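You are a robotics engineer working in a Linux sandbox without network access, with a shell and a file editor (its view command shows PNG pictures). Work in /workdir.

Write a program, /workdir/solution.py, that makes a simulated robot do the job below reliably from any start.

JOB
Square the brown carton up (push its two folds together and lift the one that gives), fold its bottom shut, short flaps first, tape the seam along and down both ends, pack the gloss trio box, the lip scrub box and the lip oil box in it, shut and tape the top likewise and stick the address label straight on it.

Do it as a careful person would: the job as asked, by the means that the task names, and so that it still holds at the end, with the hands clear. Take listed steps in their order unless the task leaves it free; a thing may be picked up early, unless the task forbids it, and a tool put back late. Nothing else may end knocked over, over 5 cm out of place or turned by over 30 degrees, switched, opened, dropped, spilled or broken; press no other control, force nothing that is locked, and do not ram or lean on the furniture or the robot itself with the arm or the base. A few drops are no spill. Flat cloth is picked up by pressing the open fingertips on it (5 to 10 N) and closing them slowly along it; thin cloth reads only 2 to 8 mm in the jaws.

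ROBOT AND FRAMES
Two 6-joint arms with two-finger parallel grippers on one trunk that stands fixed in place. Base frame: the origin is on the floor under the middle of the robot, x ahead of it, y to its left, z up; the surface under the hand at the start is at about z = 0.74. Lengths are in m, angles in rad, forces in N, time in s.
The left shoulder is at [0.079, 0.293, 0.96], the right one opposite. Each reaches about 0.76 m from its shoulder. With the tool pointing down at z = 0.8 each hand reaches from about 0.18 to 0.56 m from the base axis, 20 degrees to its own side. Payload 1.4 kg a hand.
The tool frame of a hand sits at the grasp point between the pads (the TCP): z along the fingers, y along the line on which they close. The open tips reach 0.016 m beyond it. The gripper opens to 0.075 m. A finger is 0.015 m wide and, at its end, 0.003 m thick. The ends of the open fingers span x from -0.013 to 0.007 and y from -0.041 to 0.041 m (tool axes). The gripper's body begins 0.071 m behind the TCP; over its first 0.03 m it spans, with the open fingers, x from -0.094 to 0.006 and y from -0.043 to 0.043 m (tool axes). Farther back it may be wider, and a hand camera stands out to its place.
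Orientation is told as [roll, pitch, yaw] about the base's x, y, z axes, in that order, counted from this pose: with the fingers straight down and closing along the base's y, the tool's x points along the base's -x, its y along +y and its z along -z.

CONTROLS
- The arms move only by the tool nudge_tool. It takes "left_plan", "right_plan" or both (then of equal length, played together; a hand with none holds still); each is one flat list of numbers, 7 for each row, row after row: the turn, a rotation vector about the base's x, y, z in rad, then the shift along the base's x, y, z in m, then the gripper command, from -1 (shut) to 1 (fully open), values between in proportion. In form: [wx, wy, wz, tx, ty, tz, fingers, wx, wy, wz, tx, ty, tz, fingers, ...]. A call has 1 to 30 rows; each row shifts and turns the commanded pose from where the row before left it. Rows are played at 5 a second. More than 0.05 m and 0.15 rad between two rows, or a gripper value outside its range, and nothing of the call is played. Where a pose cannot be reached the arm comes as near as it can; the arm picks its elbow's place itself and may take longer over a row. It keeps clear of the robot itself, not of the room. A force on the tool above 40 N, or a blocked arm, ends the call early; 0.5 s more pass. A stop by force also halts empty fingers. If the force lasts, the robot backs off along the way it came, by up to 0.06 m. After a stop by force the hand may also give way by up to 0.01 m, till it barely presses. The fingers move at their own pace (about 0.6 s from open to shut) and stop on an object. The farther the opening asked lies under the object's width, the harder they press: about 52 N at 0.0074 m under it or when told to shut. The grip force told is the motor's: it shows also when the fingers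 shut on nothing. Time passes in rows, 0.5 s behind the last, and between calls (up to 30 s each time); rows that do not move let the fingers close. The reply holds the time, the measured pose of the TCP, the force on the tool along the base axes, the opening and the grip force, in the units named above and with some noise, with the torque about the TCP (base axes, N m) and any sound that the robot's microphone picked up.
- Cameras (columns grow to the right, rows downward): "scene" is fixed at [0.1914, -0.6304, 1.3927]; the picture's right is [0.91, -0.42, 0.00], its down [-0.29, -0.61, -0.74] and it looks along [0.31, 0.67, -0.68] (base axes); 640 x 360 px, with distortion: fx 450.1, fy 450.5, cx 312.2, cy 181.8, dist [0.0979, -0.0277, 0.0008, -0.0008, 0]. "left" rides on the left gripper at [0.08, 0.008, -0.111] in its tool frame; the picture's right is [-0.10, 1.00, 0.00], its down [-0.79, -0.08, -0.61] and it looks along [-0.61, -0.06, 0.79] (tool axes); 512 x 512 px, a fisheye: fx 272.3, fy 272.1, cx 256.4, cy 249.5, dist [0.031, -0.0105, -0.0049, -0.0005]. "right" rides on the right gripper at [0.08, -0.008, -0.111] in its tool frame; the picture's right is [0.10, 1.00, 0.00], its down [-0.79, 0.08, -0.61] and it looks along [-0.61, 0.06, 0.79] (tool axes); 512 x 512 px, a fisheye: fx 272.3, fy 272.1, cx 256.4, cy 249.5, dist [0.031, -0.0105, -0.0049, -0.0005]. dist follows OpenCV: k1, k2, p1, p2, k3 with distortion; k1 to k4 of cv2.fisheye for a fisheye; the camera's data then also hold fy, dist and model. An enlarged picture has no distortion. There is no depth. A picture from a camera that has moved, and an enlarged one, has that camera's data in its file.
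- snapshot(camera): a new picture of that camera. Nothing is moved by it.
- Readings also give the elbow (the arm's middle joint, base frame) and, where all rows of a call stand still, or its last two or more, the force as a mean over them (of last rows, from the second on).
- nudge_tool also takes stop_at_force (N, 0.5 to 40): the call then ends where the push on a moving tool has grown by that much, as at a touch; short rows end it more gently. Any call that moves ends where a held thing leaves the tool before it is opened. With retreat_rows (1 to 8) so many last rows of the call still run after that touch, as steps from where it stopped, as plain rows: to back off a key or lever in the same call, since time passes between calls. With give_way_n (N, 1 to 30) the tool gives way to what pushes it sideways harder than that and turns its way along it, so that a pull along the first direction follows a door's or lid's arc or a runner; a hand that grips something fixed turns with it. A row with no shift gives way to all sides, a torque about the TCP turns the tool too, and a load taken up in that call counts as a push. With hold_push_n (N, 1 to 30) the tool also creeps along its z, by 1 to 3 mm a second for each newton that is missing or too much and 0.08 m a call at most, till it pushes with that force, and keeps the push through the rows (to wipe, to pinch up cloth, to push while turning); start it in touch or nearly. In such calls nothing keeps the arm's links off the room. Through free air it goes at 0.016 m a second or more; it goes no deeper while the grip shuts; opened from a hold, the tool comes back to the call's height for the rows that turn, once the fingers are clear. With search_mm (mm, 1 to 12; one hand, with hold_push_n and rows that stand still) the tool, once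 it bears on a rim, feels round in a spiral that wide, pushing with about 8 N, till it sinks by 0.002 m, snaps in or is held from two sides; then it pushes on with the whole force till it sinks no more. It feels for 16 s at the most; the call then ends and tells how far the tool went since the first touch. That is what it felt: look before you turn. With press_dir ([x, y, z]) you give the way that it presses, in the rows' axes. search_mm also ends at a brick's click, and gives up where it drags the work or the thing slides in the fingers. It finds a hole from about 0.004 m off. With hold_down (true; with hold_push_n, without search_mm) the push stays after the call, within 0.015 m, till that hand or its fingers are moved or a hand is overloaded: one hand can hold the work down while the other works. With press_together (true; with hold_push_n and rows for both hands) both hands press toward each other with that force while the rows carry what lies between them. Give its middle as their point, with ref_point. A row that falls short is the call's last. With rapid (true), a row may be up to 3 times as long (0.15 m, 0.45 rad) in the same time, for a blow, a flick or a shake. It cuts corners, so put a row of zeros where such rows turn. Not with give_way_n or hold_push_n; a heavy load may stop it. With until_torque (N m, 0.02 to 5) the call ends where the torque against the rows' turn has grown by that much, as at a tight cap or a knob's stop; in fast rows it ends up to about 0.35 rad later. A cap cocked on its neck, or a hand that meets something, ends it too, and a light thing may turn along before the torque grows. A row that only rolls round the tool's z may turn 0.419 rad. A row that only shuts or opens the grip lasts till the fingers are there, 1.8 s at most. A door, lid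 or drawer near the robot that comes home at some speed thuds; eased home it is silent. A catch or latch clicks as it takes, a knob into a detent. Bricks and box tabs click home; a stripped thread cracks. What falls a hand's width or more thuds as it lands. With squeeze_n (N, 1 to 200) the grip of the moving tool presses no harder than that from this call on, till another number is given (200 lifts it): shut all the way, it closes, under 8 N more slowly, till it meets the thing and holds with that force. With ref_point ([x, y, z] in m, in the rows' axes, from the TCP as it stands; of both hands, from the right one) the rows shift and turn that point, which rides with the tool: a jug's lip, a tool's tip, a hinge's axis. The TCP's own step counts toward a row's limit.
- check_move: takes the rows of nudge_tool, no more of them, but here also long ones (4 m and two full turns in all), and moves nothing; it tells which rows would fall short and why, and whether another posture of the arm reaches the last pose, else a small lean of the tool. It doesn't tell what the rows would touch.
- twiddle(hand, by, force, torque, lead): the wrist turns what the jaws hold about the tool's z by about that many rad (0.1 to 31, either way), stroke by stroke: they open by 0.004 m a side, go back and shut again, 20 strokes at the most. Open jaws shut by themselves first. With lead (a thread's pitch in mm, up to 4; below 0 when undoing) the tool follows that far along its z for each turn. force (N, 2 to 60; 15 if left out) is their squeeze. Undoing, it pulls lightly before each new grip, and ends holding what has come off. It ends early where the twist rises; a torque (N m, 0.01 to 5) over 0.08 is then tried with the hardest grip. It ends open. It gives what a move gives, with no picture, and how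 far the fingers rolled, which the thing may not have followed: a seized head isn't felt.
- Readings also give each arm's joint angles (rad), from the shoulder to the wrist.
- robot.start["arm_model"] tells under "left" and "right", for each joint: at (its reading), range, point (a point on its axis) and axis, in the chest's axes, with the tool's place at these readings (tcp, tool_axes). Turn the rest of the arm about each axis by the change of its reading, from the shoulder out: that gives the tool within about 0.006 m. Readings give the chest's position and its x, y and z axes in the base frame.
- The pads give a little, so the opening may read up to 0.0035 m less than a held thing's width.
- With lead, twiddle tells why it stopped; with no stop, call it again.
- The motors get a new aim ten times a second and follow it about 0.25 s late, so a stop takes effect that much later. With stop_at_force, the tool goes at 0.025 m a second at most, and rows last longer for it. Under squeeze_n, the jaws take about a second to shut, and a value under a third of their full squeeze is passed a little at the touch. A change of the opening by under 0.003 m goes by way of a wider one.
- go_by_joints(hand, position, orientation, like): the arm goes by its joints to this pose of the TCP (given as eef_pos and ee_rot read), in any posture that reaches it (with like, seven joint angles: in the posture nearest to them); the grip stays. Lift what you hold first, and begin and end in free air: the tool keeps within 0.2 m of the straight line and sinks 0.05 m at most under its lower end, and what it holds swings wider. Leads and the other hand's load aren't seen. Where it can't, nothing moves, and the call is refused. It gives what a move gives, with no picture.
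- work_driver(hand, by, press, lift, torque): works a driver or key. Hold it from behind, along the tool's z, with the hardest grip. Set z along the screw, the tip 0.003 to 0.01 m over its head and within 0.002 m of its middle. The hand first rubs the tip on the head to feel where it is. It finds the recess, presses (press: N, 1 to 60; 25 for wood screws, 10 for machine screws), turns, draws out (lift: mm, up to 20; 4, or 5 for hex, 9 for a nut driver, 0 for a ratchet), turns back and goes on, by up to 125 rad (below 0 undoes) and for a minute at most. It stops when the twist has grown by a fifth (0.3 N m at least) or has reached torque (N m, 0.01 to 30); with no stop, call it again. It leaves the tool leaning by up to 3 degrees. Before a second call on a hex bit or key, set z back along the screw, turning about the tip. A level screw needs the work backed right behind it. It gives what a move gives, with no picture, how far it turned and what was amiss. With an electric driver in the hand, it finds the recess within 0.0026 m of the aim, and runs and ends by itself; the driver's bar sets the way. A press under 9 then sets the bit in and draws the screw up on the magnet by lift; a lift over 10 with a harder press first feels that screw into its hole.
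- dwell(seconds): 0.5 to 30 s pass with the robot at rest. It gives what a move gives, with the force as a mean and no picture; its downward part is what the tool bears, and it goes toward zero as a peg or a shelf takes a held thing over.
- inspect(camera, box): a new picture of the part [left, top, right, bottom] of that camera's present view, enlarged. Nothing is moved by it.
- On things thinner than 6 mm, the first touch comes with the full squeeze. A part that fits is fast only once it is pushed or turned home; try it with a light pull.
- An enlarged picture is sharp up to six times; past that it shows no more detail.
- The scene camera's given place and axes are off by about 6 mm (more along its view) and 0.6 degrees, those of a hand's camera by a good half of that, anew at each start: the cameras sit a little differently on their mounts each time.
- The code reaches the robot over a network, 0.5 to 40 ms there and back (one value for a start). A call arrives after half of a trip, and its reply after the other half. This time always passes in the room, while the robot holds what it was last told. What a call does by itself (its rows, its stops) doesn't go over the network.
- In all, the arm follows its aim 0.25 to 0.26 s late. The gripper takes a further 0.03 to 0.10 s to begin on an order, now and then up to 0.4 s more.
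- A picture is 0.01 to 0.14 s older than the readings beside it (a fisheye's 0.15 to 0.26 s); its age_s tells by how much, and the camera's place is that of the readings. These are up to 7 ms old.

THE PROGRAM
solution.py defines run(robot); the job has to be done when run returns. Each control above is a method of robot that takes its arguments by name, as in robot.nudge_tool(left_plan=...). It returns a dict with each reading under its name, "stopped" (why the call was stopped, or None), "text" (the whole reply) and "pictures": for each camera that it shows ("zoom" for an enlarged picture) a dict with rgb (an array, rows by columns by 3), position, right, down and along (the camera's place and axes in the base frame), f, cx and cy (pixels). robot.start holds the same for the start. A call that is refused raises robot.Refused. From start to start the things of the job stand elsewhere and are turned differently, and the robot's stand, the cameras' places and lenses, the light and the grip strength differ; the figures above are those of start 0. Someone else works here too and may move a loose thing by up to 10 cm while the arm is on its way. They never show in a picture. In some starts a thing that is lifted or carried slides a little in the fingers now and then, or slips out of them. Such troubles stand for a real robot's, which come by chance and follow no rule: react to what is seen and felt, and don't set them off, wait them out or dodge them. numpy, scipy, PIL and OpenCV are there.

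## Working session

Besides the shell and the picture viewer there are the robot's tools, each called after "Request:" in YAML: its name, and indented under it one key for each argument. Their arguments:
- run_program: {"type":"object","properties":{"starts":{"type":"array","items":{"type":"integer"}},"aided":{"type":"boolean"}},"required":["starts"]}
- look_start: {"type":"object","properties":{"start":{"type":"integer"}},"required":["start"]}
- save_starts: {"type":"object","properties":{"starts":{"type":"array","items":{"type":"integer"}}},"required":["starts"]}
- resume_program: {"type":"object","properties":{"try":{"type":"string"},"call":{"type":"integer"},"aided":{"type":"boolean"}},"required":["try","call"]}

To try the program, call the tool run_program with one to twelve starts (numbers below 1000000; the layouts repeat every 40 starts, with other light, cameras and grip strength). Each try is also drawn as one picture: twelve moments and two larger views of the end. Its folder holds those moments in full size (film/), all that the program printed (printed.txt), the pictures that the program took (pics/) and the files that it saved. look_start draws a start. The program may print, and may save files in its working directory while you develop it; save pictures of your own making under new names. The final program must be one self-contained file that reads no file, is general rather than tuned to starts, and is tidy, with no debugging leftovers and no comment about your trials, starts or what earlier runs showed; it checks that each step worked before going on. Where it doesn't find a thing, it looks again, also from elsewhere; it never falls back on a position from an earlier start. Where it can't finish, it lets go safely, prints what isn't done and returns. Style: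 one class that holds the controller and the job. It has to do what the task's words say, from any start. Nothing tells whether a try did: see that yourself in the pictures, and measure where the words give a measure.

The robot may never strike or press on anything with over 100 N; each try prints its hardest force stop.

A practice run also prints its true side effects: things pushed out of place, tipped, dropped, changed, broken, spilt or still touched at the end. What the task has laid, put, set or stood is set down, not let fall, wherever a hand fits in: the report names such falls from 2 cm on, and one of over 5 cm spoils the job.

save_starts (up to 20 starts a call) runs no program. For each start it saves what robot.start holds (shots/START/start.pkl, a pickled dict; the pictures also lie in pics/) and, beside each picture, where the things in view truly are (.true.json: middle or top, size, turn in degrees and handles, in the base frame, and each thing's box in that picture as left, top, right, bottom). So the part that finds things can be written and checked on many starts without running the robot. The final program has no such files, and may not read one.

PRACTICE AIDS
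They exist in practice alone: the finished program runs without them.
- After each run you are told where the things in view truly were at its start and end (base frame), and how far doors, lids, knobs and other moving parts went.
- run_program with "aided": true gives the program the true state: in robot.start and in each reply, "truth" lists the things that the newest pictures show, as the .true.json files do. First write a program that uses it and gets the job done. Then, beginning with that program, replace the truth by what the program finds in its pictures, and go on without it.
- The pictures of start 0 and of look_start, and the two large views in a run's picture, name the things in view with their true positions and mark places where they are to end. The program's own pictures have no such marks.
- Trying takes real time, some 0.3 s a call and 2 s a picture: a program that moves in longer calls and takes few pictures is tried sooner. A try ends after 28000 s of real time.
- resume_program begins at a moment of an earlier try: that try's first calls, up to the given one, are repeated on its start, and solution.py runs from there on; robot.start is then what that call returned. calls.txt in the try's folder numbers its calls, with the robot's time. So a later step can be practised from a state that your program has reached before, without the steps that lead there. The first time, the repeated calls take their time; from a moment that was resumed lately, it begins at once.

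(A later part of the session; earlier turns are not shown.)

```bash
cd /workdir; cat src/d_see.py
```

```text
    # ------------------------------------------------------------ looking

    def view_of(self, h):
        picture, (p, R) = self.reading['pictures'][h], self.read_pose(h)
        axes = np.c_[picture['right'], picture['down'], picture['along']]
        self.mount[h] = Camera((picture['position'] - p) @ R, R.T @ axes,
                               [picture[k] for k in ('f', 'fy', 'cx', 'cy')] + list(picture['dist']))
        view = View(h, inverse(ARMS[h], p, R)[0], self.mount[h], np.log(picture['rgb'].astype(np.float32) + 8))
        camera, blind = self.camera(view), blind_spots(view.mount, opening(self.width(h)), view.image.shape[:2])
        centres, radii = self.balls(OTHER[h])
        sizes = 1.2 * camera.lens[0] * (radii + .012) / length(centres - camera.p)
        for pixel, size in zip(project(camera, centres), sizes):
            cv2.circle(blind, pixel.astype(int), int(size), 1, -1)
        view.image[blind > 0] = np.nan
        return view

    def snap(self, h):
        self.wait(.5)
        self.reading = {**self.reading, **self.robot.snapshot(camera=h)}
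        return self.view_of(h)

    def camera(self, view):
        return camera_of(view, self.error[view.hand])

    def perch(self, h, azimuth, pitch, z=1.01):
        """A waypoint high over the near part of the table; the azimuth counts outward."""
        out = heading(azimuth if h == 'left' else -azimuth)
        return Way(at_height(ARMS[h].root + out * .26, z), frame_zx(mix(-EZ, out, pitch), -out), 1)

    def rest(self, h):
        self.go(h, self.perch(h, -5 if h == 'left' else 25, 15))

    def glance(self, h, azimuth, pitch):
        self.go(h, self.perch(h, azimuth, pitch))
        return self.snap(h)

    def view_ways(self, h, centre, leans, distances):
        """Waypoints within easy reach from which the camera looks at the centre."""
        draws = self.rng.uniform((0, 0, leans[0], distances[0]), (360, 360, leans[1], distances[1]), (2500, 4))
        ways = [gaze_at(centre, mix(-EZ, heading(a), lean), distance, heading(b)) for a, b, lean, distance in draws]
        score = self.rate(h, [[way] for way in ways], room=.045)
        ways = [way for way, x in zip(ways, score) if x > min(.7, score.max() - .1)]
        if score.max() < .3:
            raise Trouble(f'the {h} camera cannot be brought near enough')
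        return ways, np.array([inverse(self.arm[h], way.p, way.R)[0] for way in ways])

    def look(self, h, points, leans=(0, 60), ignore=()):
        """A picture in which as many of the points as may be are in clear sight."""
        centre = points.mean(0)
        ways, q = self.view_ways(h, centre, leans, length(points - centre).max() + vec(.13, .33))
        blind = cv2.dilate(blind_spots(self.mount[h], 1, (512, 512)), np.ones((25, 25)))
        cameras = [carried(self.mount[h], way.p, way.R) for way in ways]
        pixels = np.array([project(camera, points) for camera in cameras])
        columns, rows = np.moveaxis(np.clip(pixels, 10, 501).astype(int), -1, 0)
        lost = (blind[rows, columns] > 0) | (np.abs(pixels - 256) > 246).any(-1)
        solids = [box for name, box in self.room.items() if not name.startswith(('table', *ignore))]
        lost |= np.array([hidden(camera.p, points, solids) for camera in cameras])
        rays = np.array([camera.p - centre for camera in cameras])
        cost = lost.mean(1) + .12 * np.abs(q - self.target[h].q).max(1) + .7 * length(rays) - .3 * unit(rays)[:, 2]
        self.go(h, ways[cost.argmin()])
        return self.snap(h)

    def tints_at(self, view, points, solids=()):
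        camera = self.camera(view)
        found = tints(colours(cv2.blur(view.image, (3, 3)), project(camera, points))) - self.wood[view.hand]
        found[hidden(camera.p, points, solids)] = np.nan
        return found

    def chart(self, views, colour, points):
        """How like the colour each point is, from -.5 to .5; 0 where it is not seen."""
        total, weights = 0, 1e-4
        for view in views:
            like = likeness(self.tints_at(view, points, [self.room['trunk']]), colour) - .5
            weight = np.isfinite(like) * unit(self.camera(view).p - points)[..., 2] ** 4
            total, weights = total + np.nan_to_num(like) * weight, weights + weight
        return (total / weights).astype(np.float32)

    def seek(self, name, views, guess, within, turns=None):
        """Where the thing's colours are best seen round the guess, and how well."""
        thing = THINGS[name]
        cell = .0035 + .015 * min(thing.half[:2])
        points = square_grid(int((within + thing.half.max()) / cell), cell) + guess.c
        allowed = length(points - guess.c) < within
        charts = [self.chart(views, mark.colour, points + EZ * mark.middle[2]) for mark in thing.marks]
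        if name == 'table':
            charts = [np.maximum(charts[0], -.1)]
        else:
            allowed &= self.on_table(points, 0)
        yaws = yaw_of(guess.R[:, 0]) + vec(*(thing.turns if turns is None else turns))
        score, index, yaw = best_match(charts, cell, thing.marks, yaws, allowed)
        return Box(points.reshape(-1, 3)[index], yawed(yaw), thing.half), score

    def fit(self, views, names, model, spreads, reach, wobble=WOBBLE):
        images = [(view.image, cut_out(view.image, self.wood[view.hand], names) if names else view.image) for view in views]
        return fit_edges(images, [self.camera(view) for view in views], model, spreads, reach, self.rng, wobble)

    def fit_thing(self, name, box, views, spread, reach, wobble=WOBBLE):
        """The thing's box, shifted and turned so that its edges lie on those in the pictures, and the fit."""
        def box_at(x):
            return Box(box.c + vec(x[0], x[1], 0), yawed(x[2]) @ box.R, box.half)

        def model(x, eye):
            edges, solids = THINGS[name].shape((eye - box.c) @ box.R)
            c, R, _ = box_at(x)
            return placed(edges, c, R), [moved(solid, c, R) for solid in solids]

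        fit = self.fit(views, THINGS[name].colours, model, vec(1, 1, .7 / box.half[0] / DEG) * spread, reach, wobble)
        return box_at(fit.x), fit

    def gauge(self, h, centre, count):
        """Pictures of the centre from postures that differ as much as they can."""
        ways, q = self.view_ways(h, centre, (0, 52), (.25, .4))
        J = np.array([np.c_[jacobian(self.arm[h], x), np.eye(6)[:, :2] * .5] for x in q]) * vec(10, 10, 10, 3, 3, 3)[:, None]
        known, chosen, views = np.eye(8), [], []
        for _ in range(count):
            gains = known + np.swapaxes(J, 1, 2) @ J
            chosen.append(np.argmax(np.linalg.slogdet(gains)[1] - 9 * np.isin(range(len(q)), chosen)))
            known = gains[chosen[-1]]
        for i in sorted(chosen, key=lambda i: q[i, 5]):
            self.go(h, ways[i])
            views.append(self.snap(h))
        self.rest(h)
        return views

    def calibrate(self, views, anew):
        """Finds the errors of the arms and their cameras from pictures of the flat carton."""
        start, sights = self.room['flat carton'], []
        for view in views:
            box = self.seek('flat carton', [view], start, .1, range(-16, 17, 4))[0] if anew else start
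            fit = self.fit_thing('flat carton', box, [view], 1e-6, 40 if anew else 20, WOBBLE * (12 if anew else 2.5))[1]
            if np.nanmean(fit.support) > .2 and np.isfinite(fit.support).mean() > .45:
                doubt = np.linalg.inv(fit.information[3:, 3:] + np.eye(6) * 1e3) + np.diag(WOBBLE * .7) ** 2
                camera = carried(fit.cameras[0], -box.c @ box.R, box.R.T)
                sights.append((view, camera, np.linalg.cholesky(np.linalg.inv(doubt))))
        if min(sum(sight[0].hand == h for sight in sights) for h in HANDS) < 5:
            raise Trouble('the flat carton is not seen well enough to gauge the arms')

        def unpack(x):
            box = Box(start.c + vec(x[0], x[1], 0) * .1, yawed(x[2] * 20) @ start.R, start.half)
            return box, dict(zip(HANDS, x[3:].reshape(2, -1) * ERROR_SPREADS))

        def misses(x):
            (box, error), rows = unpack(x), []
            for view, camera, weights in sights:
                seen, due = carried(camera, box.c, box.R), camera_of(view, error[view.hand])
                rows.append(np.r_[(due.p - seen.p) @ seen.R, turn_of(seen.R.T @ due.R)] @ weights)
            return np.array(rows)

        x = np.zeros(3 + 2 * len(ERROR_SPREADS))
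        J = np.stack([(misses(step) - misses(x)) * 100 for step in np.eye(len(x)) * .01], -1)
        for _ in range(15):
            miss = misses(x)
            trust = 1 / (1 + (length(miss) / max(5, 1.5 * np.median(length(miss)))) ** 2)
            weighted = (J * trust[:, None, None]).reshape(-1, len(x))
            x -= np.linalg.solve(weighted.T @ weighted + np.eye(len(x)), weighted.T @ (miss * trust[:, None]).ravel() + x)
        self.room['flat carton'], self.error = unpack(x)
        for h in HANDS:
            self.arm[h] = arm_of(h, self.error[h])
            self.take_over(h, 1)
        return length(miss)

    def on_table(self, points, margin):
        table = self.table_top
        return (np.abs((points - table.c) @ table.R)[..., :2] < table.half[:2] - margin).all(-1)

    def chart_room(self, views):
        """Finds the table, with the walls and the clutter beside it, and the leaflet."""
        self.table_top = c, R, half = self.seek('table', views, block((.55, -.15, TABLE), (0, 0, 0)), .3)[0]
        self.room['side wall'] = moved(block((.3, half[1] + .2, 0), (1, .2, 1)), c, R)
        self.room['rear wall'] = moved(block((half[0] + .2, 0, 0), (.2, 1, 1)), c, R)
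        self.room['clutter'] = moved(block((0, -half[1] - .3, 0), (.4, .24, .12)), c, R)
        c, R, _ = self.seek('leaflet', views, Box(c + R[:, 0] * .14, R @ yawed(-90), half), .16)[0]
        self.room['leaflet'] = moved(block((0, .02, .16), (.23, .025, .17)), c, R @ turn(-34 * DEG * EX))

    def gauge_wood(self, views):
        """The tint of the table's wood in each camera: it is brighter than most of what lies before the robot."""
        for h in HANDS:
            found = np.vstack([self.tints_at(view, square_grid(30, .01) * (.7, 1.2, 0) + (.45, -.12, TABLE)).reshape(-1, 3)
                               for view in views if view.hand == h])
            found = found[np.isfinite(found[:, 0])]
            low, high = np.percentile(found[:, 0], (55, 90))
            self.wood[h] = self.wood[h] + np.median(found[(found[:, 0] > low) & (found[:, 0] < high)], 0)

    def overview(self, glances):
        self.rest('right')
        views = []
        for h in HANDS:
            views += [self.glance(h, *aim) for aim in glances[h]]
            self.rest(h)
        return views

    def find(self, name, views):
        """Seeks a thing all over the table, in further pictures if need be."""
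        R = self.room[name].R if name in self.room else self.table_top.R @ yawed(-90)
        guess = Box(self.table_top.c + EZ * THINGS[name].half[2], R, THINGS[name].half)
        for glances in (None, FURTHER_GLANCES):
            views += self.overview(glances) if glances else []
            box, score = self.seek(name, views, guess, .7)
            if score > (.2 if name == 'label feeder' else .3):
                self.room[name] = box
                return
        raise Trouble(f'the {name} is not found')

    def recognize(self, name, views):
        """Takes the thing's place from pictures that show it from near by; tells whether it was where it was thought."""
        before = self.room[name]
        box, score = self.seek(name, views, before, .13)
        box, fit = self.fit_thing(name, box, views, *((.004, 14) if name in BOXES else (.008, 24)))
        if score < .24 or np.nanmean(fit.support) < .15:
            return None
        self.room[name] = box
        return apart(before, box)

    def locate(self, name, *hands):
        """Looks at a thing from near by, again if it has been moved, and all over the table if it is gone."""
        for _ in range(4):
            moved_by = self.recognize(name, [self.look(h, corners(self.room[name]), ignore=[name]) for h in hands])
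            if moved_by is None:
                self.find(name, self.overview(GLANCES))
            elif moved_by < .045:
                return self.room[name]
        raise Trouble(f'the {name} is not seen clearly')

    def set_carton(self, carton):
        self.carton = carton
        self.room.pop('flat carton', None)
        self.room.update(panels(carton))

    def fit_carton(self, guess, views, skew, flaps):
        """How well a carton near the guess fits the pictures, and that carton; skew and flaps are these angles' spreads."""
        def carton_at(x):
            return settled(Carton(guess.c + vec(x[0], x[1], 0), yawed(x[2]) @ guess.R, guess.skew + x[3],
                                  guess.flaps + vec(x[4:], OPEN)))

        def model(x, eye):
            boxes = panels(carton_at(x)).values()
            return edges_of(boxes, .016), boxes

        fit = self.fit(views, [], model, np.r_[.02, .02, 8, skew, np.ones(4) * flaps], 80)
        points = model(fit.x, None)[0].points
        cells = np.vstack([np.rint(project(camera, points) / 20) + 1000 * i for i, camera in enumerate(fit.cameras)])
        support = np.full(len(cells), np.nan)
        np.fmax.at(support, np.unique(cells, axis=0, return_inverse=True)[1].ravel(), fit.support)
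        return np.nanmean(support), carton_at(fit.x)

    def see_carton(self, others=(), skew=2, flaps=3):
        """Takes the carton's place and angles from new pictures; it may also be in one of the other states."""
        for _ in range(3):
            states = [self.carton, *others]
            points = np.vstack([corners(box) for box in panels(self.carton).values()])
            views = [self.look(h, points, (25, 65), ['carton']) for h in HANDS]
            fits = [self.fit_carton(state, views, skew, flaps) for state in states]
            if max(support for support, _ in fits) < .45:
                for c, R, *angles in states * (24 // len(states)):
                    x, y, yaw = self.rng.normal(size=3) * (.06, .06, 12)
                    fits.append(self.fit_carton(Carton(c + vec(x, y, 0), yawed(yaw) @ R, *angles), views, skew, flaps))
            support, carton = max(fits, key=lambda fit: fit[0])
            self.set_carton(carton)
            if support > .38 and length(carton.c - states[0].c) < .05 and length(turn_of(carton.R @ states[0].R.T)) < .5:
                return views
        raise Trouble('the carton is not seen clearly')

    def is_packed(self, name):
        """Whether the box's colour is seen inside the carton."""
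        c, R, _, _ = self.carton
        points = c + square_grid(20, .005) * (1, .7, 0) @ R.T
        view = self.look('left', points[::8, ::8].reshape(-1, 3), (0, 25))
        like = likeness(self.tints_at(view, points, panels(self.carton).values()), THINGS[name].colours[0])
        return np.nansum(like) > 25
```

```bash
cd /workdir; sed -n 1,380p src/e_job.py
```

```text
    # ------------------------------------------------------------ handling things

    def free_spot(self, wish, needs, margin, ignore=(), avoid=None, reach=1):
        """The place nearest to the wish, within the left arm's reach, where the balls `needs` find room on the table."""
        spots = at_height(wish, TABLE + .03) + square_grid(25, .01).reshape(-1, 3)
        centres, radii = spots[:, None] + needs[:, :3], needs[:, 3]
        gaps = [(box_gap(box, centres) - radii).min(1) for name, box in self.room.items()
                if not name.startswith(('table', *ignore))]
        gaps += [ball_gap((centres, radii), avoid)] if avoid else []
        lack = np.maximum(-np.min(gaps, 0), 0) + np.maximum(length((spots - ARMS['left'].root)[:, :2]) - reach, 0)
        return spots[np.argmin(length((spots - wish) * (2, 1, 0)) + 10 * lack + 99 * ~self.on_table(spots, margin))]

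    def ease_of(self, h, name, grasps):
        box = self.room[name]
        return self.rate(h, [[on(box, grasp, .07), on(box, grasp)] for grasp in grasps], (name,)).max()

    def pick(self, h, name, grasps, *goals):
        """Takes the thing by the grasp that suits it best, also at the goals, and lifts it."""
        for _ in range(4):
            box = self.room[name]
            grasp = self.choose(h, grasps, lambda grasp: [on(at, grasp, lift) for at in (box, *goals) for lift in (.06, 0)], (name,))
            self.go(h, on(box, grasp, .07))
            moved_by = self.recognize(name, [self.snap(h)])
            if moved_by is None:
                self.locate(name, h)
            elif moved_by < .025:
                break
        else:
            raise Trouble(f'the {name} is not where it was seen')
        box = self.room[name]
        self.trim(h)
        self.move({h: on(box, grasp, .035)})
        self.trim(h)
        self.move({h: on(box, grasp)}, .05)
        self.jaws(h, -1)
        if abs(self.width(h) + .002 - 2 * (HANDLE if name == 'tape gun' else box).half[1]) > .007:
            raise Trouble(f'the {name} is not in the jaws')
        self.hold(h, name, grasp)
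        self.move({h: on(box, self.held[h].grasp, .06)}, .05)
        self.check_hold(h)

    def hold(self, h, name, grasp):
        balls = balls_of(name)
        self.held[h] = Load(name, self.room.pop(name), grasp._replace(grip=-1),
                            np.c_[(balls[:, :3] - grasp.p) @ grasp.R, balls[:, 3]], GUN_WEIGHT if name == 'tape gun' else .6)

    def check_hold(self, h):
        if self.width(h) < .01:
            (name, origin, grasp, _, _), (p, R) = self.held[h], self.pose(h)[:2]
            self.held[h] = None
            self.room[name] = Box(at_height(p - R @ grasp.R.T @ grasp.p, origin.c[2]), yawed(yaw_of(R @ grasp.R[0])), origin.half)
            raise Trouble(f'the {name} has slipped out of the jaws')

    def set_down(self, h, goal):
        """Lowers what is held from just over its place till it bears, and opens the jaws a little."""
        name, _, grasp, _, weight = self.held[h]
        self.check_hold(h)
        self.trim(h)
        self.move({h: on(goal, grasp, .02)}, .06)
        self.check_hold(h)
        if self.lag(h)[2] < -.014:
            raise Trouble(f'the {name} meets something on its way down')
        self.trim(h)
        self.move({h: on(goal, grasp, 0, -EZ * (weight + 2))}, .03, rest=2)
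        self.held[h], self.room[name] = None, goal
        self.target[h] = self.target[h]._replace(wrench=np.zeros(6))
        self.jaws(h, -1)
        self.jaws(h, opening(self.width(h) + (.03 if name == 'tape gun' else .013)))

    def put(self, h, goal):
        self.go(h, on(goal, self.held[h].grasp, .06), .6)
        self.set_down(h, goal)
        self.move({h: shifted(self.wanted(h), EZ * .07)})

    def slide(self, name, goal, holds, force):
        """Presses fingertips on the thing and draws it to the goal."""
        box = self.room[name]
        for h in holds:
            self.go(h, finger_on(h, box, holds[h], .035))
            self.trim(h)
        self.move({h: [finger_on(h, box, holds[h]), finger_on(h, box, holds[h], 0, -EZ * force)] for h in holds}, .04)
        for share in np.linspace(0, 1, int(apart(box, goal) / .05) + 2)[1:]:
            self.move({h: finger_on(h, between(box, goal, share), holds[h], 0, -EZ * force) for h in holds}, .06)
            for h in holds:
                self.trim(h, [EZ])
        self.move({h: [finger_on(h, goal, holds[h]), finger_on(h, goal, holds[h], .04)] for h in holds})
        self.room[name] = goal

    def rake(self, name):
        """Draws a box that lies too far off toward the left arm."""
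        box = self.room[name]
        ways = heading(yaw_of(HANDY - box.c) + vec(0, 15, -15, 30, -30, 45, -45, 60, -60)[:, None])
        swept = corners(box) + ways[:, None, None] * np.linspace(.03, .1, 5)[:, None, None]
        gaps = [box_gap(solid, swept).min((1, 2)) for other, solid in self.room.items() if other not in (name, 'table')]
        way = ways[np.argmax(np.minimum(np.min(gaps, 0), .02) - np.arange(len(ways)) * .0008)]
        goal = box._replace(c=box.c + way * .09)
        point = -way @ box.R
        point = point * .55 / np.abs(point / box.half).max() + EZ * box.half[2]
        hold = self.choose('left', holds_at([point]), lambda hold: [
            finger_on('left', box, hold, .035), finger_on('left', box, hold), finger_on('left', goal, hold)], (name,))
        self.slide(name, goal, {'left': hold}, 3.5)

    def shift_box(self, name, reach, avoid=None):
        """Carries a box to a free spot within that reach; one that cannot be grasped is only drawn nearer."""
        if self.ease_of('left', name, grasps_on(name, LEANING)) < .25:
            return self.rake(name)
        spot = self.free_spot(HANDY, np.array([[0, 0, 0, .07]]), .05, (name,), avoid, reach)
        self.pick('left', name, grasps_on(name, LEANING))
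        grasp, azimuth = self.held['left'].grasp, yaw_of(spot - ARMS['left'].root)
        goals = [Box(at_height(spot, TABLE + THINGS[name].half[2]), yawed(azimuth + yaw + flip), THINGS[name].half)
                 for yaw in (0, 20, -20, 45, -45, 70, -70) for flip in symmetries(name)]
        self.put('left', self.choose('left', goals, lambda goal: [on(goal, grasp, .06), on(goal, grasp, .02)]))

    def park(self, name):
        """Sees to it that a box lies out of the carton's way."""
        for _ in range(5):
            if (box_gap(self.locate(name, 'left'), self.zone[0]) - self.zone[1]).min() > -.01:
                return
            self.shift_box(name, .56, self.zone)

    def fetch(self, name):
        """Takes a box from straight above, first bringing it to where that can be done."""
        for _ in range(6):
            self.locate(name, 'left')
            if self.ease_of('left', name, grasps_on(name, UPRIGHT)) > .4:
                return self.pick('left', name, grasps_on(name, UPRIGHT))
            self.shift_box(name, .43)
        raise Trouble(f'the {name} does not come within reach')

    # ------------------------------------------------------------ getting ready

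    def survey(self):
        """Finds the table and the things on it, and gauges the arms."""
        self.room['unseen'] = block((.6, 0, TABLE), (.45, 1, .1))
        views = self.overview(GLANCES)
        self.gauge_wood(views)
        self.chart_room(views)
        self.find('flat carton', views)
        gauges = [view for h in HANDS for view in self.gauge(h, self.room['flat carton'].c, 8)]
        self.calibrate(gauges, True)
        views += gauges
        self.calibrate(views, False)
        self.chart_room(views)
        for name in (*BOXES, 'label feeder', 'tape gun'):
            self.find(name, views)
        del self.room['unseen']
        self.gun_home = self.locate('tape gun', 'right')
        self.rest('right')
        self.locate('label feeder', 'left')

    def make_room(self):
        """Chooses the places for the work and takes the boxes out of them."""
        loose, flat, feeder = (*BOXES, 'flat carton'), self.room['flat carton'], self.room['label feeder']
        way_to_label = feeder.c - feeder.R[:, 1] * vec(.1, .15, .2)[:, None], np.zeros(3)
        for work, (wish, yaw, balls, margin, reach) in WORK.items():
            balls = np.c_[balls[:, :3] @ yawed(yaw).T, balls[:, 3]]
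            wish = self.spots[wish].c if wish in WORK else vec(*wish, 0)
            spot = self.free_spot(wish, balls, margin, loose, way_to_label if work == 'long flaps' else None, reach)
            self.spots[work] = Box(at_height(spot, flat.c[2]), yawed(yaw), flat.half)
        zone = [(self.spots[work], WORK[work].balls) for work in WORK]
        zone += [(between(flat, self.spots['squaring'], share), FLAT_BALLS) for share in (.2, .4, .6, .8)]
        zone += [(self.spots['long flaps'], np.array([[0, .15, 0, .09]]))]
        self.zone = np.vstack([box.c + balls[:, :3] @ box.R.T for box, balls in zone]), np.hstack([balls[:, 3] for _, balls in zone])
        for name in sorted(BOXES, key=lambda name: length(self.room[name].c - ARMS['left'].root)):
            self.park(name)

    def lay_flat(self):
        """Slides the flat carton to its place, with a fold toward each hand."""
        for _ in range(4):
            flat, goal = self.locate('flat carton', *HANDS), self.spots['squaring']
            if apart(flat, goal) < .035:
                return
            options = {h: holds_at([vec(k * x, y, .002) for x in (.16, .11, .06, -.06) for y in (0, -.09, .09)])
                       for h, k in zip(HANDS, (-1, 1))}
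            places = [between(flat, goal, share) for share in (0, .5, 1)]
            holds = self.choose_pair(options, lambda h, hold: [finger_on(h, flat, hold, .035)]
                                     + [finger_on(h, box, hold) for box in places], ('flat carton',))
            self.slide('flat carton', goal, holds, 5)
        raise Trouble('the flat carton does not come to its place')

    # ------------------------------------------------------------ the carton

    def square(self):
        """Pushes the folds together, lifts the right one and holds the tube over-folded till it has set square."""
        if self.carton and self.carton.skew < -80:
            c, R, _, _ = self.carton
            self.carton, self.room = None, {name: box for name, box in self.room.items() if not name.startswith('carton')}
            self.room['flat carton'] = Box(at_height(c, TABLE + .007), yawed(yaw_of(R[:, 0])), THINGS['flat carton'].half)
        if self.carton is None:
            self.lay_flat()
            self.set_carton(lying(self.room['flat carton'], -88))
        u, _, w = self.carton.R.T
        start = self.carton.skew + 90
        base = at_height(self.carton.c + u * .08 * sin(self.carton.skew), TABLE) - w * .01
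        level = {h: 0 for h in HANDS}

        def left(lean, out=0, lift=0, force=None):
            p = base - u * (.113 + out) + EZ * (lift + level['left'])
            return tip(p, turn(-w * lean * DEG) @ frame_zx(-EZ, -w), -1, force)

        def right(angle, lean, out=0, lift=0, force=None):
            p = base + u * (.114 + out) + mix(u, EZ, angle) * .16 + EZ * (lift + level['right'] - .003)
            return tip(p, turn(w * lean * DEG) @ frame_zx(-EZ, u), -1, force)

        left_lean, right_lean = np.interp(start, (22, 93), (25, 42)), np.interp(start, (0, 75), (20, 0))
        flat = start < 8
        start = 0 if flat else start
        self.go('left', left(left_lean, .015, .04))
        self.go('right', right(start, right_lean, .018, .04))
        for h in HANDS:
            self.trim(h)
        self.move({'left': left(left_lean, .011, 0, -EZ * 2.5), 'right': right(start, right_lean, .015, 0, -EZ * 2.5 * flat)}, .04, rest=2)
        for h in HANDS if flat else ():
            level[h] = -self.lag(h)[2] + (.0005 if h == 'right' else 0)
        self.move({'right': right(start, right_lean, .015, .002)})
        base = base - u * .011
        self.move({'right': right(start, right_lean, -.002, .001, -u * 2)}, .04)
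        for push, angle, left_lean, right_lean in ((15, 0, 25, 20), (15, 22, 25, 15), (22, 22, 25, 15), (9, 45, 30, 10),
                                                   (6, 75, 35, 0), (5, 93, 42, 0)):
            if angle >= min(start, 93):
                force = push * unit(u * .22 + mix(u, EZ, angle) * .16)
                self.move({'left': left(left_lean, 0, 0, force - EZ * 3), 'right': right(angle, right_lean, 0, 0, -force)}, .08, .4)
        force = 9 * mix(u, EZ, 70)
        self.move({'left': left(42, 0, 0, force - EZ * 3), 'right': right(97, 0, 0, 0, -force)}, .08)
        self.move({'left': [left(38, .03, .06), left(25, .12, .19)]})
        self.move({'right': [right(angle, 0, 0, 0, -7 * mix(u, EZ, steep)) for angle, steep in ((118, 75), (139, 80))]}, .06)
        self.wait(7)
        self.move({'right': [right(118, 0, 0, 0, -2 * mix(u, EZ, 75)), right(100, 0, .005), right(80, 0, .015),
                             right(80, 0, .03, .045)]}, .08)
        states = [lying(Box(base + w * .01 + u * .08, np.c_[u, w, EZ], None), skew) for skew in (0, -35, -62, -87)]
        self.set_carton(states[0])
        self.see_carton(states[1:], skew=10)
        if abs(self.carton.skew) > 7:
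            raise Trouble('the carton does not stay square')

    def roll_path(self, axis, half, squeeze, most, after, h, grasp):
        """One hand's waypoints for a quarter turn of the carton about the axis, which runs from left to right.

        The hand turns along by `most`. The fingertips bear beside the carton's middle, toward the side that is to come up,
        so that its weight helps it round.
        """
        before, (lean, flip, pitch) = self.carton, grasp
        swing = wrap(yaw_of(after.R @ (axis @ before.R)) - yaw_of(axis))

        def way(angle, out=0, lift=0, push=0):
            across = heading(yaw_of(axis) + swing * angle / 90)
            inward, front = across if h == 'left' else -across, np.cross(EZ, across)
            height = (before.c[2] - TABLE) * cos(angle) + (after.c[2] - TABLE) * sin(angle)
            middle = at_height(before.c + (after.c - before.c) * angle / 90, TABLE + height + lift)
            ahead = mix(front, -EZ, pitch + min(angle, most))
            R = frame_zx(mix(inward, ahead, lean), -ahead * flip)
            return poke(middle - mix(front, -EZ, angle - 10) * .022 - inward * (half + out), R, inward, push * inward)._replace(grip=.1)

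        return ([way(0, .04, .02), way(0, .015), way(0), way(0, push=squeeze)]
                + [way(angle, 0, .025, squeeze) for angle in range(0, 91, 15)] + [way(90, 0, .002, squeeze), way(90), way(90, .035)])

    def roll(self, axis, half, squeeze, yaws):
        """Takes the carton between both hands and tips it forward by a quarter turn; its axis ends at one of the yaws."""
        options, plans = {}, []
        for h in HANDS:
            grasps = list(product((40, 47, 33, 54), (1, -1), (25, 15, 35, 5, 45, 55, 65)))
            scores = self.rate(h, [self.roll_path(axis, half, 0, 0, self.carton, h, grasp)[2:3] for grasp in grasps], ('arm',), .01)
            options[h] = [grasp for grasp, score in zip(grasps, scores) if score > min(.4, scores.max() - .2)]
        for most, yaw, spot in product((90, 77, 64), yaws, (self.spots['short flaps'], self.spots['long flaps'])):
            states = [settled(self.carton._replace(c=spot.c, R=yawed(yaw - yaw_of(axis)) @ turn(-axis * angle * DEG) @ self.carton.R))
                      for angle in (90, 0, 180)]
            path = partial(self.roll_path, axis, half, squeeze, most, states[0])
            score, grasps = self.rate_pair(options, path, ('carton',))
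            plans.append((score - (90 - most) * .005, grasps, path, states))
            if score > .25:
                break
        score, grasps, path, states = max(plans, key=lambda plan: plan[0])
        if score < -.4:
            raise Trouble('the hands find no way to turn the carton')
        paths = {h: path(h, grasps[h]) for h in HANDS}
        for h in HANDS:
            self.go(h, paths[h][0])
        for first, last, speed in ((1, 2, .1), (2, 4, .04), (4, 12, .15), (12, 14, .06)):
            for h in HANDS if first < 4 else ():
                self.trim(h)
            self.move({h: paths[h][first:last] for h in HANDS}, speed, .7)
        self.set_carton(faced_up(states[0]))
        self.see_carton([faced_up(state) for state in states[1:]], skew=2 if self.carton.flaps.max() > 60 else 10)

    def stand_up(self):
        if self.carton.R[2, 2] < .5:
            self.roll(self.carton.R[:, 0], .1135, 3.5, (ACROSS, ACROSS - 10))
        if self.carton.R[2, 2] < .5:
            raise Trouble('the carton does not stand up')

    def turn_over(self):
        """Gives the carton quarter turns about the axis through its long walls till it stands on its taped end."""
        for _ in range(4):
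            if self.carton.R[2, 2] > .5 and self.carton.flaps[1].min() > 60:
                return
            axis = self.carton.R[:, 1]
            self.roll(-axis * np.sign(axis[1]), .0835, 7, (-106, -112, -100))
        raise Trouble('the carton does not turn over')

    def place_carton(self, work):
        """Leads the carton by one of its upright long flaps to the place for that work."""
        for _ in range(4):
            start = Box(self.carton.c, self.carton.R, vec(.11, .08, 0))
            goal = Box(at_height(self.spots[work].c, start.c[2]), self.spots[work].R, start.half)
            if apart(start, goal) < .025:
                return
            grasps = []
            for along, lean, side, flip in product((0, -.045, .045), (0, -15, 15, -30, 30, -45, 45), (1, -1), (1, -1)):
                flap = mix(EZ, -EY * side, self.carton.flaps[0, 2 + (side < 0)])
                grasps.append(Way(vec(along, .0815 * side, .05) + flap * .062,
                                  frame_zy(mix(-flap, EX, lean), np.cross(flap, EX) * flip), 0))
            plans = {h: self.best_of(h, grasps, lambda grasp: [on(start, grasp, .04), on(start, grasp), on(goal, grasp),
                                                               on(goal, grasp, .04)], ('carton', 'arm')) for h in HANDS}
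            h = max(HANDS, key=lambda h: plans[h][0] + .2 * (h == 'left'))
            score, grasp = plans[h]
            if score < -.45:
                raise Trouble('the hands find no way to lead the carton')
            self.rest(OTHER[h])
            self.go(h, on(start, grasp, .04))
            self.trim(h)
            self.move({h: on(start, grasp)}, .06)
            self.jaws(h, -1)
            pinch = grasp._replace(grip=-1)
            self.move({h: [on(between(start, goal, share), pinch, .005) for share in (0, .5, 1)]}, .08, .4)
            self.trim(h, [EZ])
            self.move({h: on(goal, pinch)})
            self.jaws(h, 0)
            self.move({h: on(goal, grasp, .05)})
            self.set_carton(self.carton._replace(c=goal.c, R=goal.R))
            self.see_carton(skew=2 if self.carton.flaps.max() > 60 else 6)
        raise Trouble('the carton does not come to its place')

    def flap_way(self, kind, h, R, angle, out=0, force=None, radius=.06):
        """Shut fingers on the outside of the upper flap on that hand's side; a radius below 0 is on its wall."""
        inward, face = self.flap_axes(kind, h, angle)
        half, height = (.11, .0465) if kind == 'short' else (.08, .05)
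        hinge = self.carton.c + EZ * height - inward * half
        return poke(hinge + mix(EZ, inward, angle) * radius - face * (BOARD + out), R, face, force)

    def flap_axes(self, kind, h, angle):
        """The way into the carton from that flap's wall, and the way in which the flap folds at that angle."""
        inward = (self.carton.R[:, 0] if kind == 'short' else -self.carton.R[:, 1]) * (1 if h == 'left' else -1)
        return inward, mix(inward, -EZ, angle)

    def set_flaps(self, kind, angle):
        flaps = self.carton.flaps.copy()
        flaps[0, slice(0, 2) if kind == 'short' else slice(2, 4)] = angle
        self.set_carton(self.carton._replace(flaps=flaps))

    def fold_pair(self, kind, usual):
        """Folds two flaps down one after the other, while the other hand backs the opposite wall."""
        def push(h, R, *where):
            return self.flap_way(kind, h, R, *where)

        def back(h, R, out=0, force=None):
            return push(h, R, 0, out, force, -.02)

        def path(h, R):
            work, wait = [push(h, R, 0, .025), push(h, R, 0), push(h, R, 90)], [back(h, R, .025)] + [back(h, R, .005)] * 2
            return work + wait if h == 'right' else wait + work

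        options = {}
        for h in HANDS:
            inward = self.flap_axes(kind, h, 0)[0]
            along = np.cross(EZ, inward)
            away = along * np.sign(along @ (self.carton.c - ARMS[h].root))
            options[h] = [R for k in (0, .6, 1.2) for R in fan(inward * .9 + away * k - EZ, along, (13,), (0, 180, 30, -30, 150, 210))]
        Rs = self.choose_pair(options, path, ('carton upper ' + kind,))
        self.go('right', push('right', Rs['right'], 0, .025))
        self.go('left', back('left', Rs['left'], .025))
        for h in HANDS:
            self.trim(h)
        for h, other in (('right', 'left'), ('left', 'right')):
            R, size = Rs[h], usual
            self.move({h: push(h, R, 0), other: back(other, Rs[other])}, .06)
            for angle in (10, 25, 45, 65, 80, 90):
                inward, face = self.flap_axes(kind, h, angle)
                force = size * (face - mix(EZ, inward, angle) * .4 * cos(angle))
                self.move({h: push(h, R, angle, 0, force), other: back(other, Rs[other], 0, -inward * (force @ inward))}, .05)
```

```bash
cd /workdir; sed -n 381,710p src/e_job.py
```

```text
                size = np.clip(size + 150 * self.lag(h) @ face, usual * .5, usual * 1.6)
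            if self.lag(h) @ face > .02:
                raise Trouble(f'a {kind} flap does not go down')
            self.wait(4)
            self.move({h: [push(h, R, 65, 0, size * .3 * self.flap_axes(kind, h, 65)[1]), push(h, R, 40, .005),
                           push(h, R, 15, .02, None, .07), push(h, R, 0, .025)],
                       other: [back(other, Rs[other])] * 3 + [back(other, Rs[other], .025)]}, .08)
            if h == 'right':
                self.move({h: back(h, R, .025), other: push(other, Rs[other], 0, .025)})
        self.set_flaps(kind, 50)

    def sink_short_flaps(self):
        """Presses both short flaps far into the carton, so that they spring back no farther than level."""
        def push(h, option, angle, out=0, force=None):
            way = self.flap_way('short', h, option[0], angle, out, force, .062)
            return shifted(way, self.carton.R[:, 1] * option[1])

        options, sizes = {}, {h: 6 for h in HANDS}
        for h in HANDS:
            inward = self.flap_axes('short', h, 0)[0]
            options[h] = list(product(fan(mix(-EZ, inward, 22) + self.carton.R[:, 1] * .1, -inward, (10,)), (0, -.035)))
        chosen = self.choose_pair(options, lambda h, option: [push(h, option, angle) for angle in (20, 90, 115, 140)],
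                                  ('carton upper short',), .01)
        for h in HANDS:
            self.go(h, push(h, chosen[h], 30, .02))
            self.trim(h)
        for angle in (45, 60, 75, 90, 105, 120, 130, 142):
            faces = {h: self.flap_axes('short', h, angle)[1] for h in HANDS}
            share = min((angle - 45) / 40, 1)
            self.move({h: push(h, chosen[h], angle, 0, share * sizes[h] * faces[h]) for h in HANDS}, .04)
            for h in HANDS:
                sizes[h] = np.clip(sizes[h] + 200 * share * self.lag(h) @ faces[h], 3, 12)
        self.wait(10)
        self.move({h: [push(h, chosen[h], 115, 0, 2.4 * self.flap_axes('short', h, 115)[1]), push(h, chosen[h], 85),
                       push(h, chosen[h], 50, .02), push(h, chosen[h], 20, .03)] for h in HANDS}, .07)
        self.set_flaps('short', 90)

    def fold_short_flaps(self):
        self.place_carton('short flaps')
        if self.carton.flaps[0, :2].min() < 35:
            self.fold_pair('short', 6)
        self.sink_short_flaps()
        self.see_carton(flaps=(10, 10, 3, 3))
        if self.carton.flaps[0, :2].min() < 78:
            raise Trouble('the short flaps do not stay down')

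    def fold_long_flaps(self):
        if self.carton.flaps[0, 2:].max() < 20:
            self.place_carton('long flaps')
        self.fold_pair('long', 9)
        self.see_carton(flaps=(3, 3, 10, 10))
        if self.carton.flaps[0, 2:].min() < 38:
            raise Trouble('the long flaps spring back too far')

    # ------------------------------------------------------------ taping

    def shift_gun(self, goal):
        self.pick('right', 'tape gun', gun_grasps(1), goal)
        self.put('right', goal)
        return self.locate('tape gun', 'right')

    def take_gun(self):
        """Takes the gun as it is held for taping, first turning it on the table if that grasp is out of reach."""
        gun, root = self.locate('tape gun', 'right'), ARMS['right'].root
        if self.ease_of('right', 'tape gun', gun_grasps(-1)) < .3:
            azimuth = yaw_of(gun.c - root) - 6
            R = yawed(azimuth + 78)
            wish = root + heading(azimuth) * min(length((gun.c - root)[:2]), .41) + R[:, 0] * .045
            spot = self.free_spot(wish, np.c_[GUN_BALLS[:, :3] @ R.T, GUN_BALLS[:, 3] + .03], .07, ('tape gun',))
            self.shift_gun(Box(at_height(spot, gun.c[2]), R, gun.half))
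        self.pick('right', 'tape gun', gun_grasps(-1))

    def put_gun_back(self):
        gun = self.locate('tape gun', 'right')
        for _ in range(3):
            if apart(gun, self.gun_home) < .03:
                return self.rest('right')
            gun = self.shift_gun(self.gun_home)
        raise Trouble('the tape gun does not come back to its place')

    def gun_way(self, along, over, pitch, force=None):
        """The roller that far along the seam from its middle and over the carton's top, the gun's nose pitched down."""
        ahead, grasp = -self.carton.R[:, 0], self.held['right'].grasp
        nose, up = -mix(ahead, EZ, pitch), mix(EZ, -ahead, pitch)
        return tip(self.carton.c + ahead * along + EZ * (TOP + over), np.c_[nose, up, np.cross(nose, up)] @ grasp.R, -1,
                   force, (ROLLER - grasp.p) @ grasp.R)

    def beside_gun(self, options, way_of, places):
        """The option for the left hand that leaves most room for the gun at these places."""
        return self.choose_pair({'left': options, 'right': [None]}, lambda h, option: [
            way_of(option) if h == 'left' else self.gun_way(*place) for place in places], ('carton',))['left']

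    def hold_long_flaps(self):
        """Presses both long flaps shut with the open left hand, near the seam's far end."""
        u, f, _ = self.carton.R.T
        p = self.carton.c + EZ * TOP - u * .06
        R = self.beside_gun([frame_zy(mix(-EZ, u, lean), f * k) for lean in (40, 35, 45, 30) for k in (1, -1)],
                            lambda R: tip(p + EZ * .004, R, .3), [(-.07, .012, 75), (-.02, .012, 78)])
        self.go('left', tip(p + EZ * .075, R, 1))
        self.trim('left')
        hold = tip(p + EZ * .004, R, .3, -EZ * 16)
        self.move({'left': [tip(p + EZ * .045, R, 1), tip(p + EZ * .025, R, .6, -EZ * 10), hold]}, .03)
        if self.lag('left')[2] < -.014:
            raise Trouble('the long flaps do not go down')
        self.set_flaps('long', 90)
        return hold

    def hold_beside_seam(self):
        """Takes the left hand off the seam's far end and sets it beside the part that is taped."""
        u, f, _ = self.carton.R.T
        self.move({'left': [self.wanted('left'), shifted(self.wanted('left'), (EZ - u) * .03)]}, .05)
        p = self.carton.c + EZ * TOP + f * .06 + u * .03
        R = self.beside_gun(fan(u * .5 - f * .5 - EZ, f), lambda R: poke(p, R, -EZ),
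                            [(-.02, .012, 78), (.03, .012, 62), (.07, .012, 47), (.113, .012, 40), (.125, -.05, 50)])
        self.go('left', poke(p + EZ * .03, R, -EZ))
        self.trim('left')
        hold = poke(p, R, -EZ, -EZ * 12)
        self.move({'left': [poke(p, R, -EZ), hold]}, .04)
        return hold

    def roll_on(self, hold, along, over, pitch, push=None, pull=0):
        """One step with the gun, pushing against the carton and pulling on the tape; tells where the roller has got to."""
        ahead = -self.carton.R[:, 0]
        force = np.zeros(3) + pull + (0 if push is None else push)
        way = self.gun_way(along, over, pitch, force)
        self.move({'right': way, 'left': hold._replace(force=hold.force - ahead * (force @ ahead))}, .04, .3)
        self.check_hold('right')
        lag = self.lag('right', way.at)
        self.trim('right', [] if push is None else [unit(push)], way.at)
        return along - lag @ ahead, over - lag[2]

    def lay_tape(self):
        """Rolls the tape up one end, along the seam and down the other end, and cuts it."""
        ahead, hold = -self.carton.R[:, 0], self.hold_long_flaps()
        for along in (-.165, -.15, -.138):
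            self.roll_on(hold, along, -.045, 72)
        wall = self.roll_on(hold, -.1255, -.045, 72, ahead * 5)[0]
        for over in (-.035, -.025, -.015, -.005):
            self.roll_on(hold, wall, over, 72, ahead * 4, EZ * 2)
        self.roll_on(hold, wall, .01, 72, ahead, EZ * 2)
        self.roll_on(hold, wall + .004, .02, 72, None, EZ + ahead)
        self.roll_on(hold, wall + .015, .018, 72, None, ahead * 1.5)
        for along, pitch in ((-.1, 75), (-.085, 75), (-.065, 76), (-.043, 78), (-.02, 78)):
            self.roll_on(hold, along + wall + .1255, .012, pitch, -EZ * 5, ahead * 2)
        hold = self.hold_beside_seam()
        for along, pitch in ((.005, 71), (.03, 62), (.05, 54), (.07, 47), (.09, 42)):
            along, top = self.roll_on(hold, along + wall + .1255, .012, pitch, -EZ * 5, ahead * 1.5)
        for aim in along + .006 * np.arange(1, 12):
            along, over = self.roll_on(hold, aim, top, 40, -EZ * 3.5, ahead * 1.5)
            if over < top - .009:
                break
        else:
            raise Trouble("the seam's far end is not found")
        self.heard = ''
        for depth in (.024, .036, .048, .06):
            along, over = self.roll_on(hold, along, min(top - depth, over), 40, -ahead * 4, -EZ)
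        for pitch in (48, 56, 64, 72):
            if 'snap' not in self.heard:
                along, over = self.roll_on(hold, along, top - .06, pitch, -ahead * 3, -EZ)
        if 'snap' not in self.heard:
            raise Trouble('the tape is not cut')
        self.bias['right'] = np.zeros(6)
        self.move({'right': [self.gun_way(along + .035, top - .055, 48), self.gun_way(along + .035, .05, 55)]}, .08)
        self.move({'left': [self.wanted('left'), shifted(self.wanted('left'), EZ * .04)]})

    def tape(self):
        self.rest('left')
        self.take_gun()
        self.go('right', self.gun_way(-.18, -.03, 72), .6)
        self.trim('right')
        self.snap('right')
        self.lay_tape()
        self.rest('left')
        self.put('right', self.held['right'].origin)
        self.see_carton()

    # ------------------------------------------------------------ packing and labelling

    def pack(self, name):
        """Lays a box in the carton; the hand passes the flaps' rim with its broad palm first, then with its camera."""
        if length(self.room[name].c - self.carton.c) < .15 and self.is_packed(name):
            del self.room[name]
            return
        self.place_carton('packing')
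        self.rest('right')
        self.fetch(name)
        grasp, (across, over), half = self.held['left'].grasp, STOWAGE[name], THINGS[name].half
        c, R, _, _ = self.carton
        lean_axis, rim = np.cross(unit(at_height(c - ARMS['left'].root, 0)), EZ), c[2] + .05 + FLAP

        def goal_of(option):
            return Box(c + R @ vec(0, across, over + half[2] - .0465), R @ yawed(option[1]), half)

        def path(option):
            last = on(goal_of(option), grasp, .02)
            return [Way(at_height(last.p + last.R[:, 0] * ahead - R[:, 1] * across * inward, max(rim + height, last.p[2])),
                        turn(lean_axis * option[0] * share * DEG) @ last.R)
                    for height, ahead, inward, share in ((.055, .01, .5, 1), (-.02, .02, .5, .5), (-.075, .02, .5, 0),
                                                         (-.088, -.008, .3, 0), (-.125, -.008, 0, 0))]

        option = self.choose('left', list(product((0, 10, 20, 30), symmetries(name))), path, ('carton',))
        ways = path(option)
        self.go('left', ways[0], .6)
        self.check_hold('left')
        self.trim('left')
        self.move({'left': ways[1:3]}, .08)
        if self.lag('left')[2] < -.014:
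            raise Trouble('the hand meets the rim of the carton')
        self.trim('left')
        self.move({'left': ways[3:]}, .06)
        self.set_down('left', goal_of(option))
        self.move({'left': [on(goal_of(option), grasp._replace(grip=None), .02)] + ways[::-1]})
        if not self.is_packed(name):
            raise Trouble(f'the {name} is not seen in the carton')
        del self.room[name]
        self.see_carton()

    def label(self):
        """Takes the label off its feeder by the free end, lays it on the carton's top and presses it down."""
        self.rest('right')
        feeder = self.locate('label feeder', 'left')

        def pinch(R, back, lift=0, grip=-.3):
            return tip(feeder.c + feeder.R @ (LABEL.c - EY * (.043 + back)) + EZ * lift, feeder.R @ R, grip)

        def lay(R, angle, lift=0):
            edge = place.c + place.R[:, 0] * .057
            return tip(edge + mix(-place.R[:, 0], EZ, angle) * .1 + EZ * lift, place.R @ yawed(-90) @ R, -1)

        place = Box(self.carton.c + self.carton.R @ vec(0, .032, TOP), self.carton.R, THINGS['label'].half)
        R = self.choose('left', [frame_zy(mix(EY, -EZ, pitch), EZ * k) for pitch in (27, 22, 33) for k in (1, -1)],
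                        lambda R: [pinch(R, .04), pinch(R, 0), pinch(R, 0, .09), lay(R, 42, .05), lay(R, 5)],
                        ('label feeder', 'carton upper'))
        self.go('left', pinch(R, .04))
        self.trim('left')
        self.snap('left')
        self.move({'left': pinch(R, .022)}, .04)
        self.trim('left')
        self.move({'left': pinch(R, 0)}, .03)
        self.jaws('left', -1)
        self.move({'left': [pinch(R, -back, lift, -1) for back, lift in ((.003, .02), (.01, .05), (.02, .09), (0, .15))]}, .04)
        self.snap('left')
        self.move({'left': lay(R, 42, .06)}, .08, .4)
        self.trim('left')
        for angle, lift in ((42, .015), (36, 0), (20, 0), (5, 0)):
            self.move({'left': lay(R, angle, lift)}, .03)
            self.trim('left', [] if lift else [EZ])
        u, f, _ = place.R.T
        Q = self.choose('right', fan(f * .5 - u * .3 - EZ, f), lambda Q: [
            poke(place.c + u * along + EZ * lift, Q, -EZ) for along, lift in ((.01, .04), (.01, 0), (.04, 0))], ('carton upper',))

        def dab(along, across):
            p = place.c + u * along + f * across
            return [poke(p + EZ * .02, Q, -EZ), poke(p, Q, -EZ), poke(p, Q, -EZ, -EZ * 6)]

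        self.go('right', shifted(dab(.01, 0)[0], EZ * .02))
        self.trim('right')
        self.move({'right': dab(.01, 0)}, .04)
        self.jaws('left', -.7)
        self.move({'left': [shifted(self.wanted('left'), shift) for shift in (-u * .03, EZ * .04 - u * .06)]}, .03)
        self.rest('left')
        last = dab(.01, 0)
        for spot in ((.042, .02), (.042, -.02), (-.012, -.02), (-.012, .02), (-.043, .02), (-.043, -.02)):
            self.move({'right': last[1::-1] + dab(*spot)}, .06, rest=2)
            last = dab(*spot)
        self.move({'right': last[1::-1] + [shifted(last[0], EZ * .03)]})
        self.see_carton()

    # ------------------------------------------------------------ the job

    def steps(self):
        def shut(end):
            return [(f"fold the {end}'s short flaps", self.fold_short_flaps), (f"fold the {end}'s long flaps", self.fold_long_flaps),
                    (f'tape the {end}', self.tape)]

        return [('find the things', self.survey), ('make room', self.make_room), ('square the carton up', self.square),
                ('stand the carton bottom up', self.stand_up), *shut('bottom'),
                ('turn the carton over', self.turn_over),
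                *[(f'pack the {name}', lambda name=name: self.pack(name)) for name in BOXES], *shut('top'),
                ('put the tape gun back', self.put_gun_back), ('stick the label on', self.label)]

    def withdraw(self):
        """Backs the hands off, puts back what they hold and brings them to rest."""
        for h in HANDS:
            with suppress(Trouble):
                if self.held[h]:
                    self.check_hold(h)
            self.take_over(h, -1 if self.held[h] else opening(self.width(h) + .012))
            p, R = self.pose(h)[:2]
            with suppress(Trouble):
                self.jaws(h, self.target[h].grip)
                if self.clearance(h, self.target[h].q, ignore=('arm',)) < .02:
                    self.move({h: Way(p + EZ * .04 - R[:, 2] * .03, R)}, .06)
        for h in sorted(HANDS, key=lambda h: bool(self.held[h])):
            with suppress(Trouble):
                if self.held[h]:
                    self.put(h, self.held[h].origin)
                self.rest(h)

    def attempt(self, name, step):
        for _ in range(3):
            try:
                step()
                return True
            except (Trouble, self.robot.Refused) as trouble:
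                print(f'Trying to {name}: {trouble}.')
            self.withdraw()
            if self.carton:
                with suppress(Trouble):
                    self.see_carton([self.carton._replace(flaps=vec(stage, self.carton.flaps[1])) for stage in STAGES], 6, 12)
        return False

    def work(self):
        steps = self.steps()
        while steps and self.attempt(*steps[0]):
            steps.pop(0)
        self.withdraw()
        if steps:
            print('Not done:', '; '.join(name for name, _ in steps))


def run(robot):
    Packer(robot).work()
```

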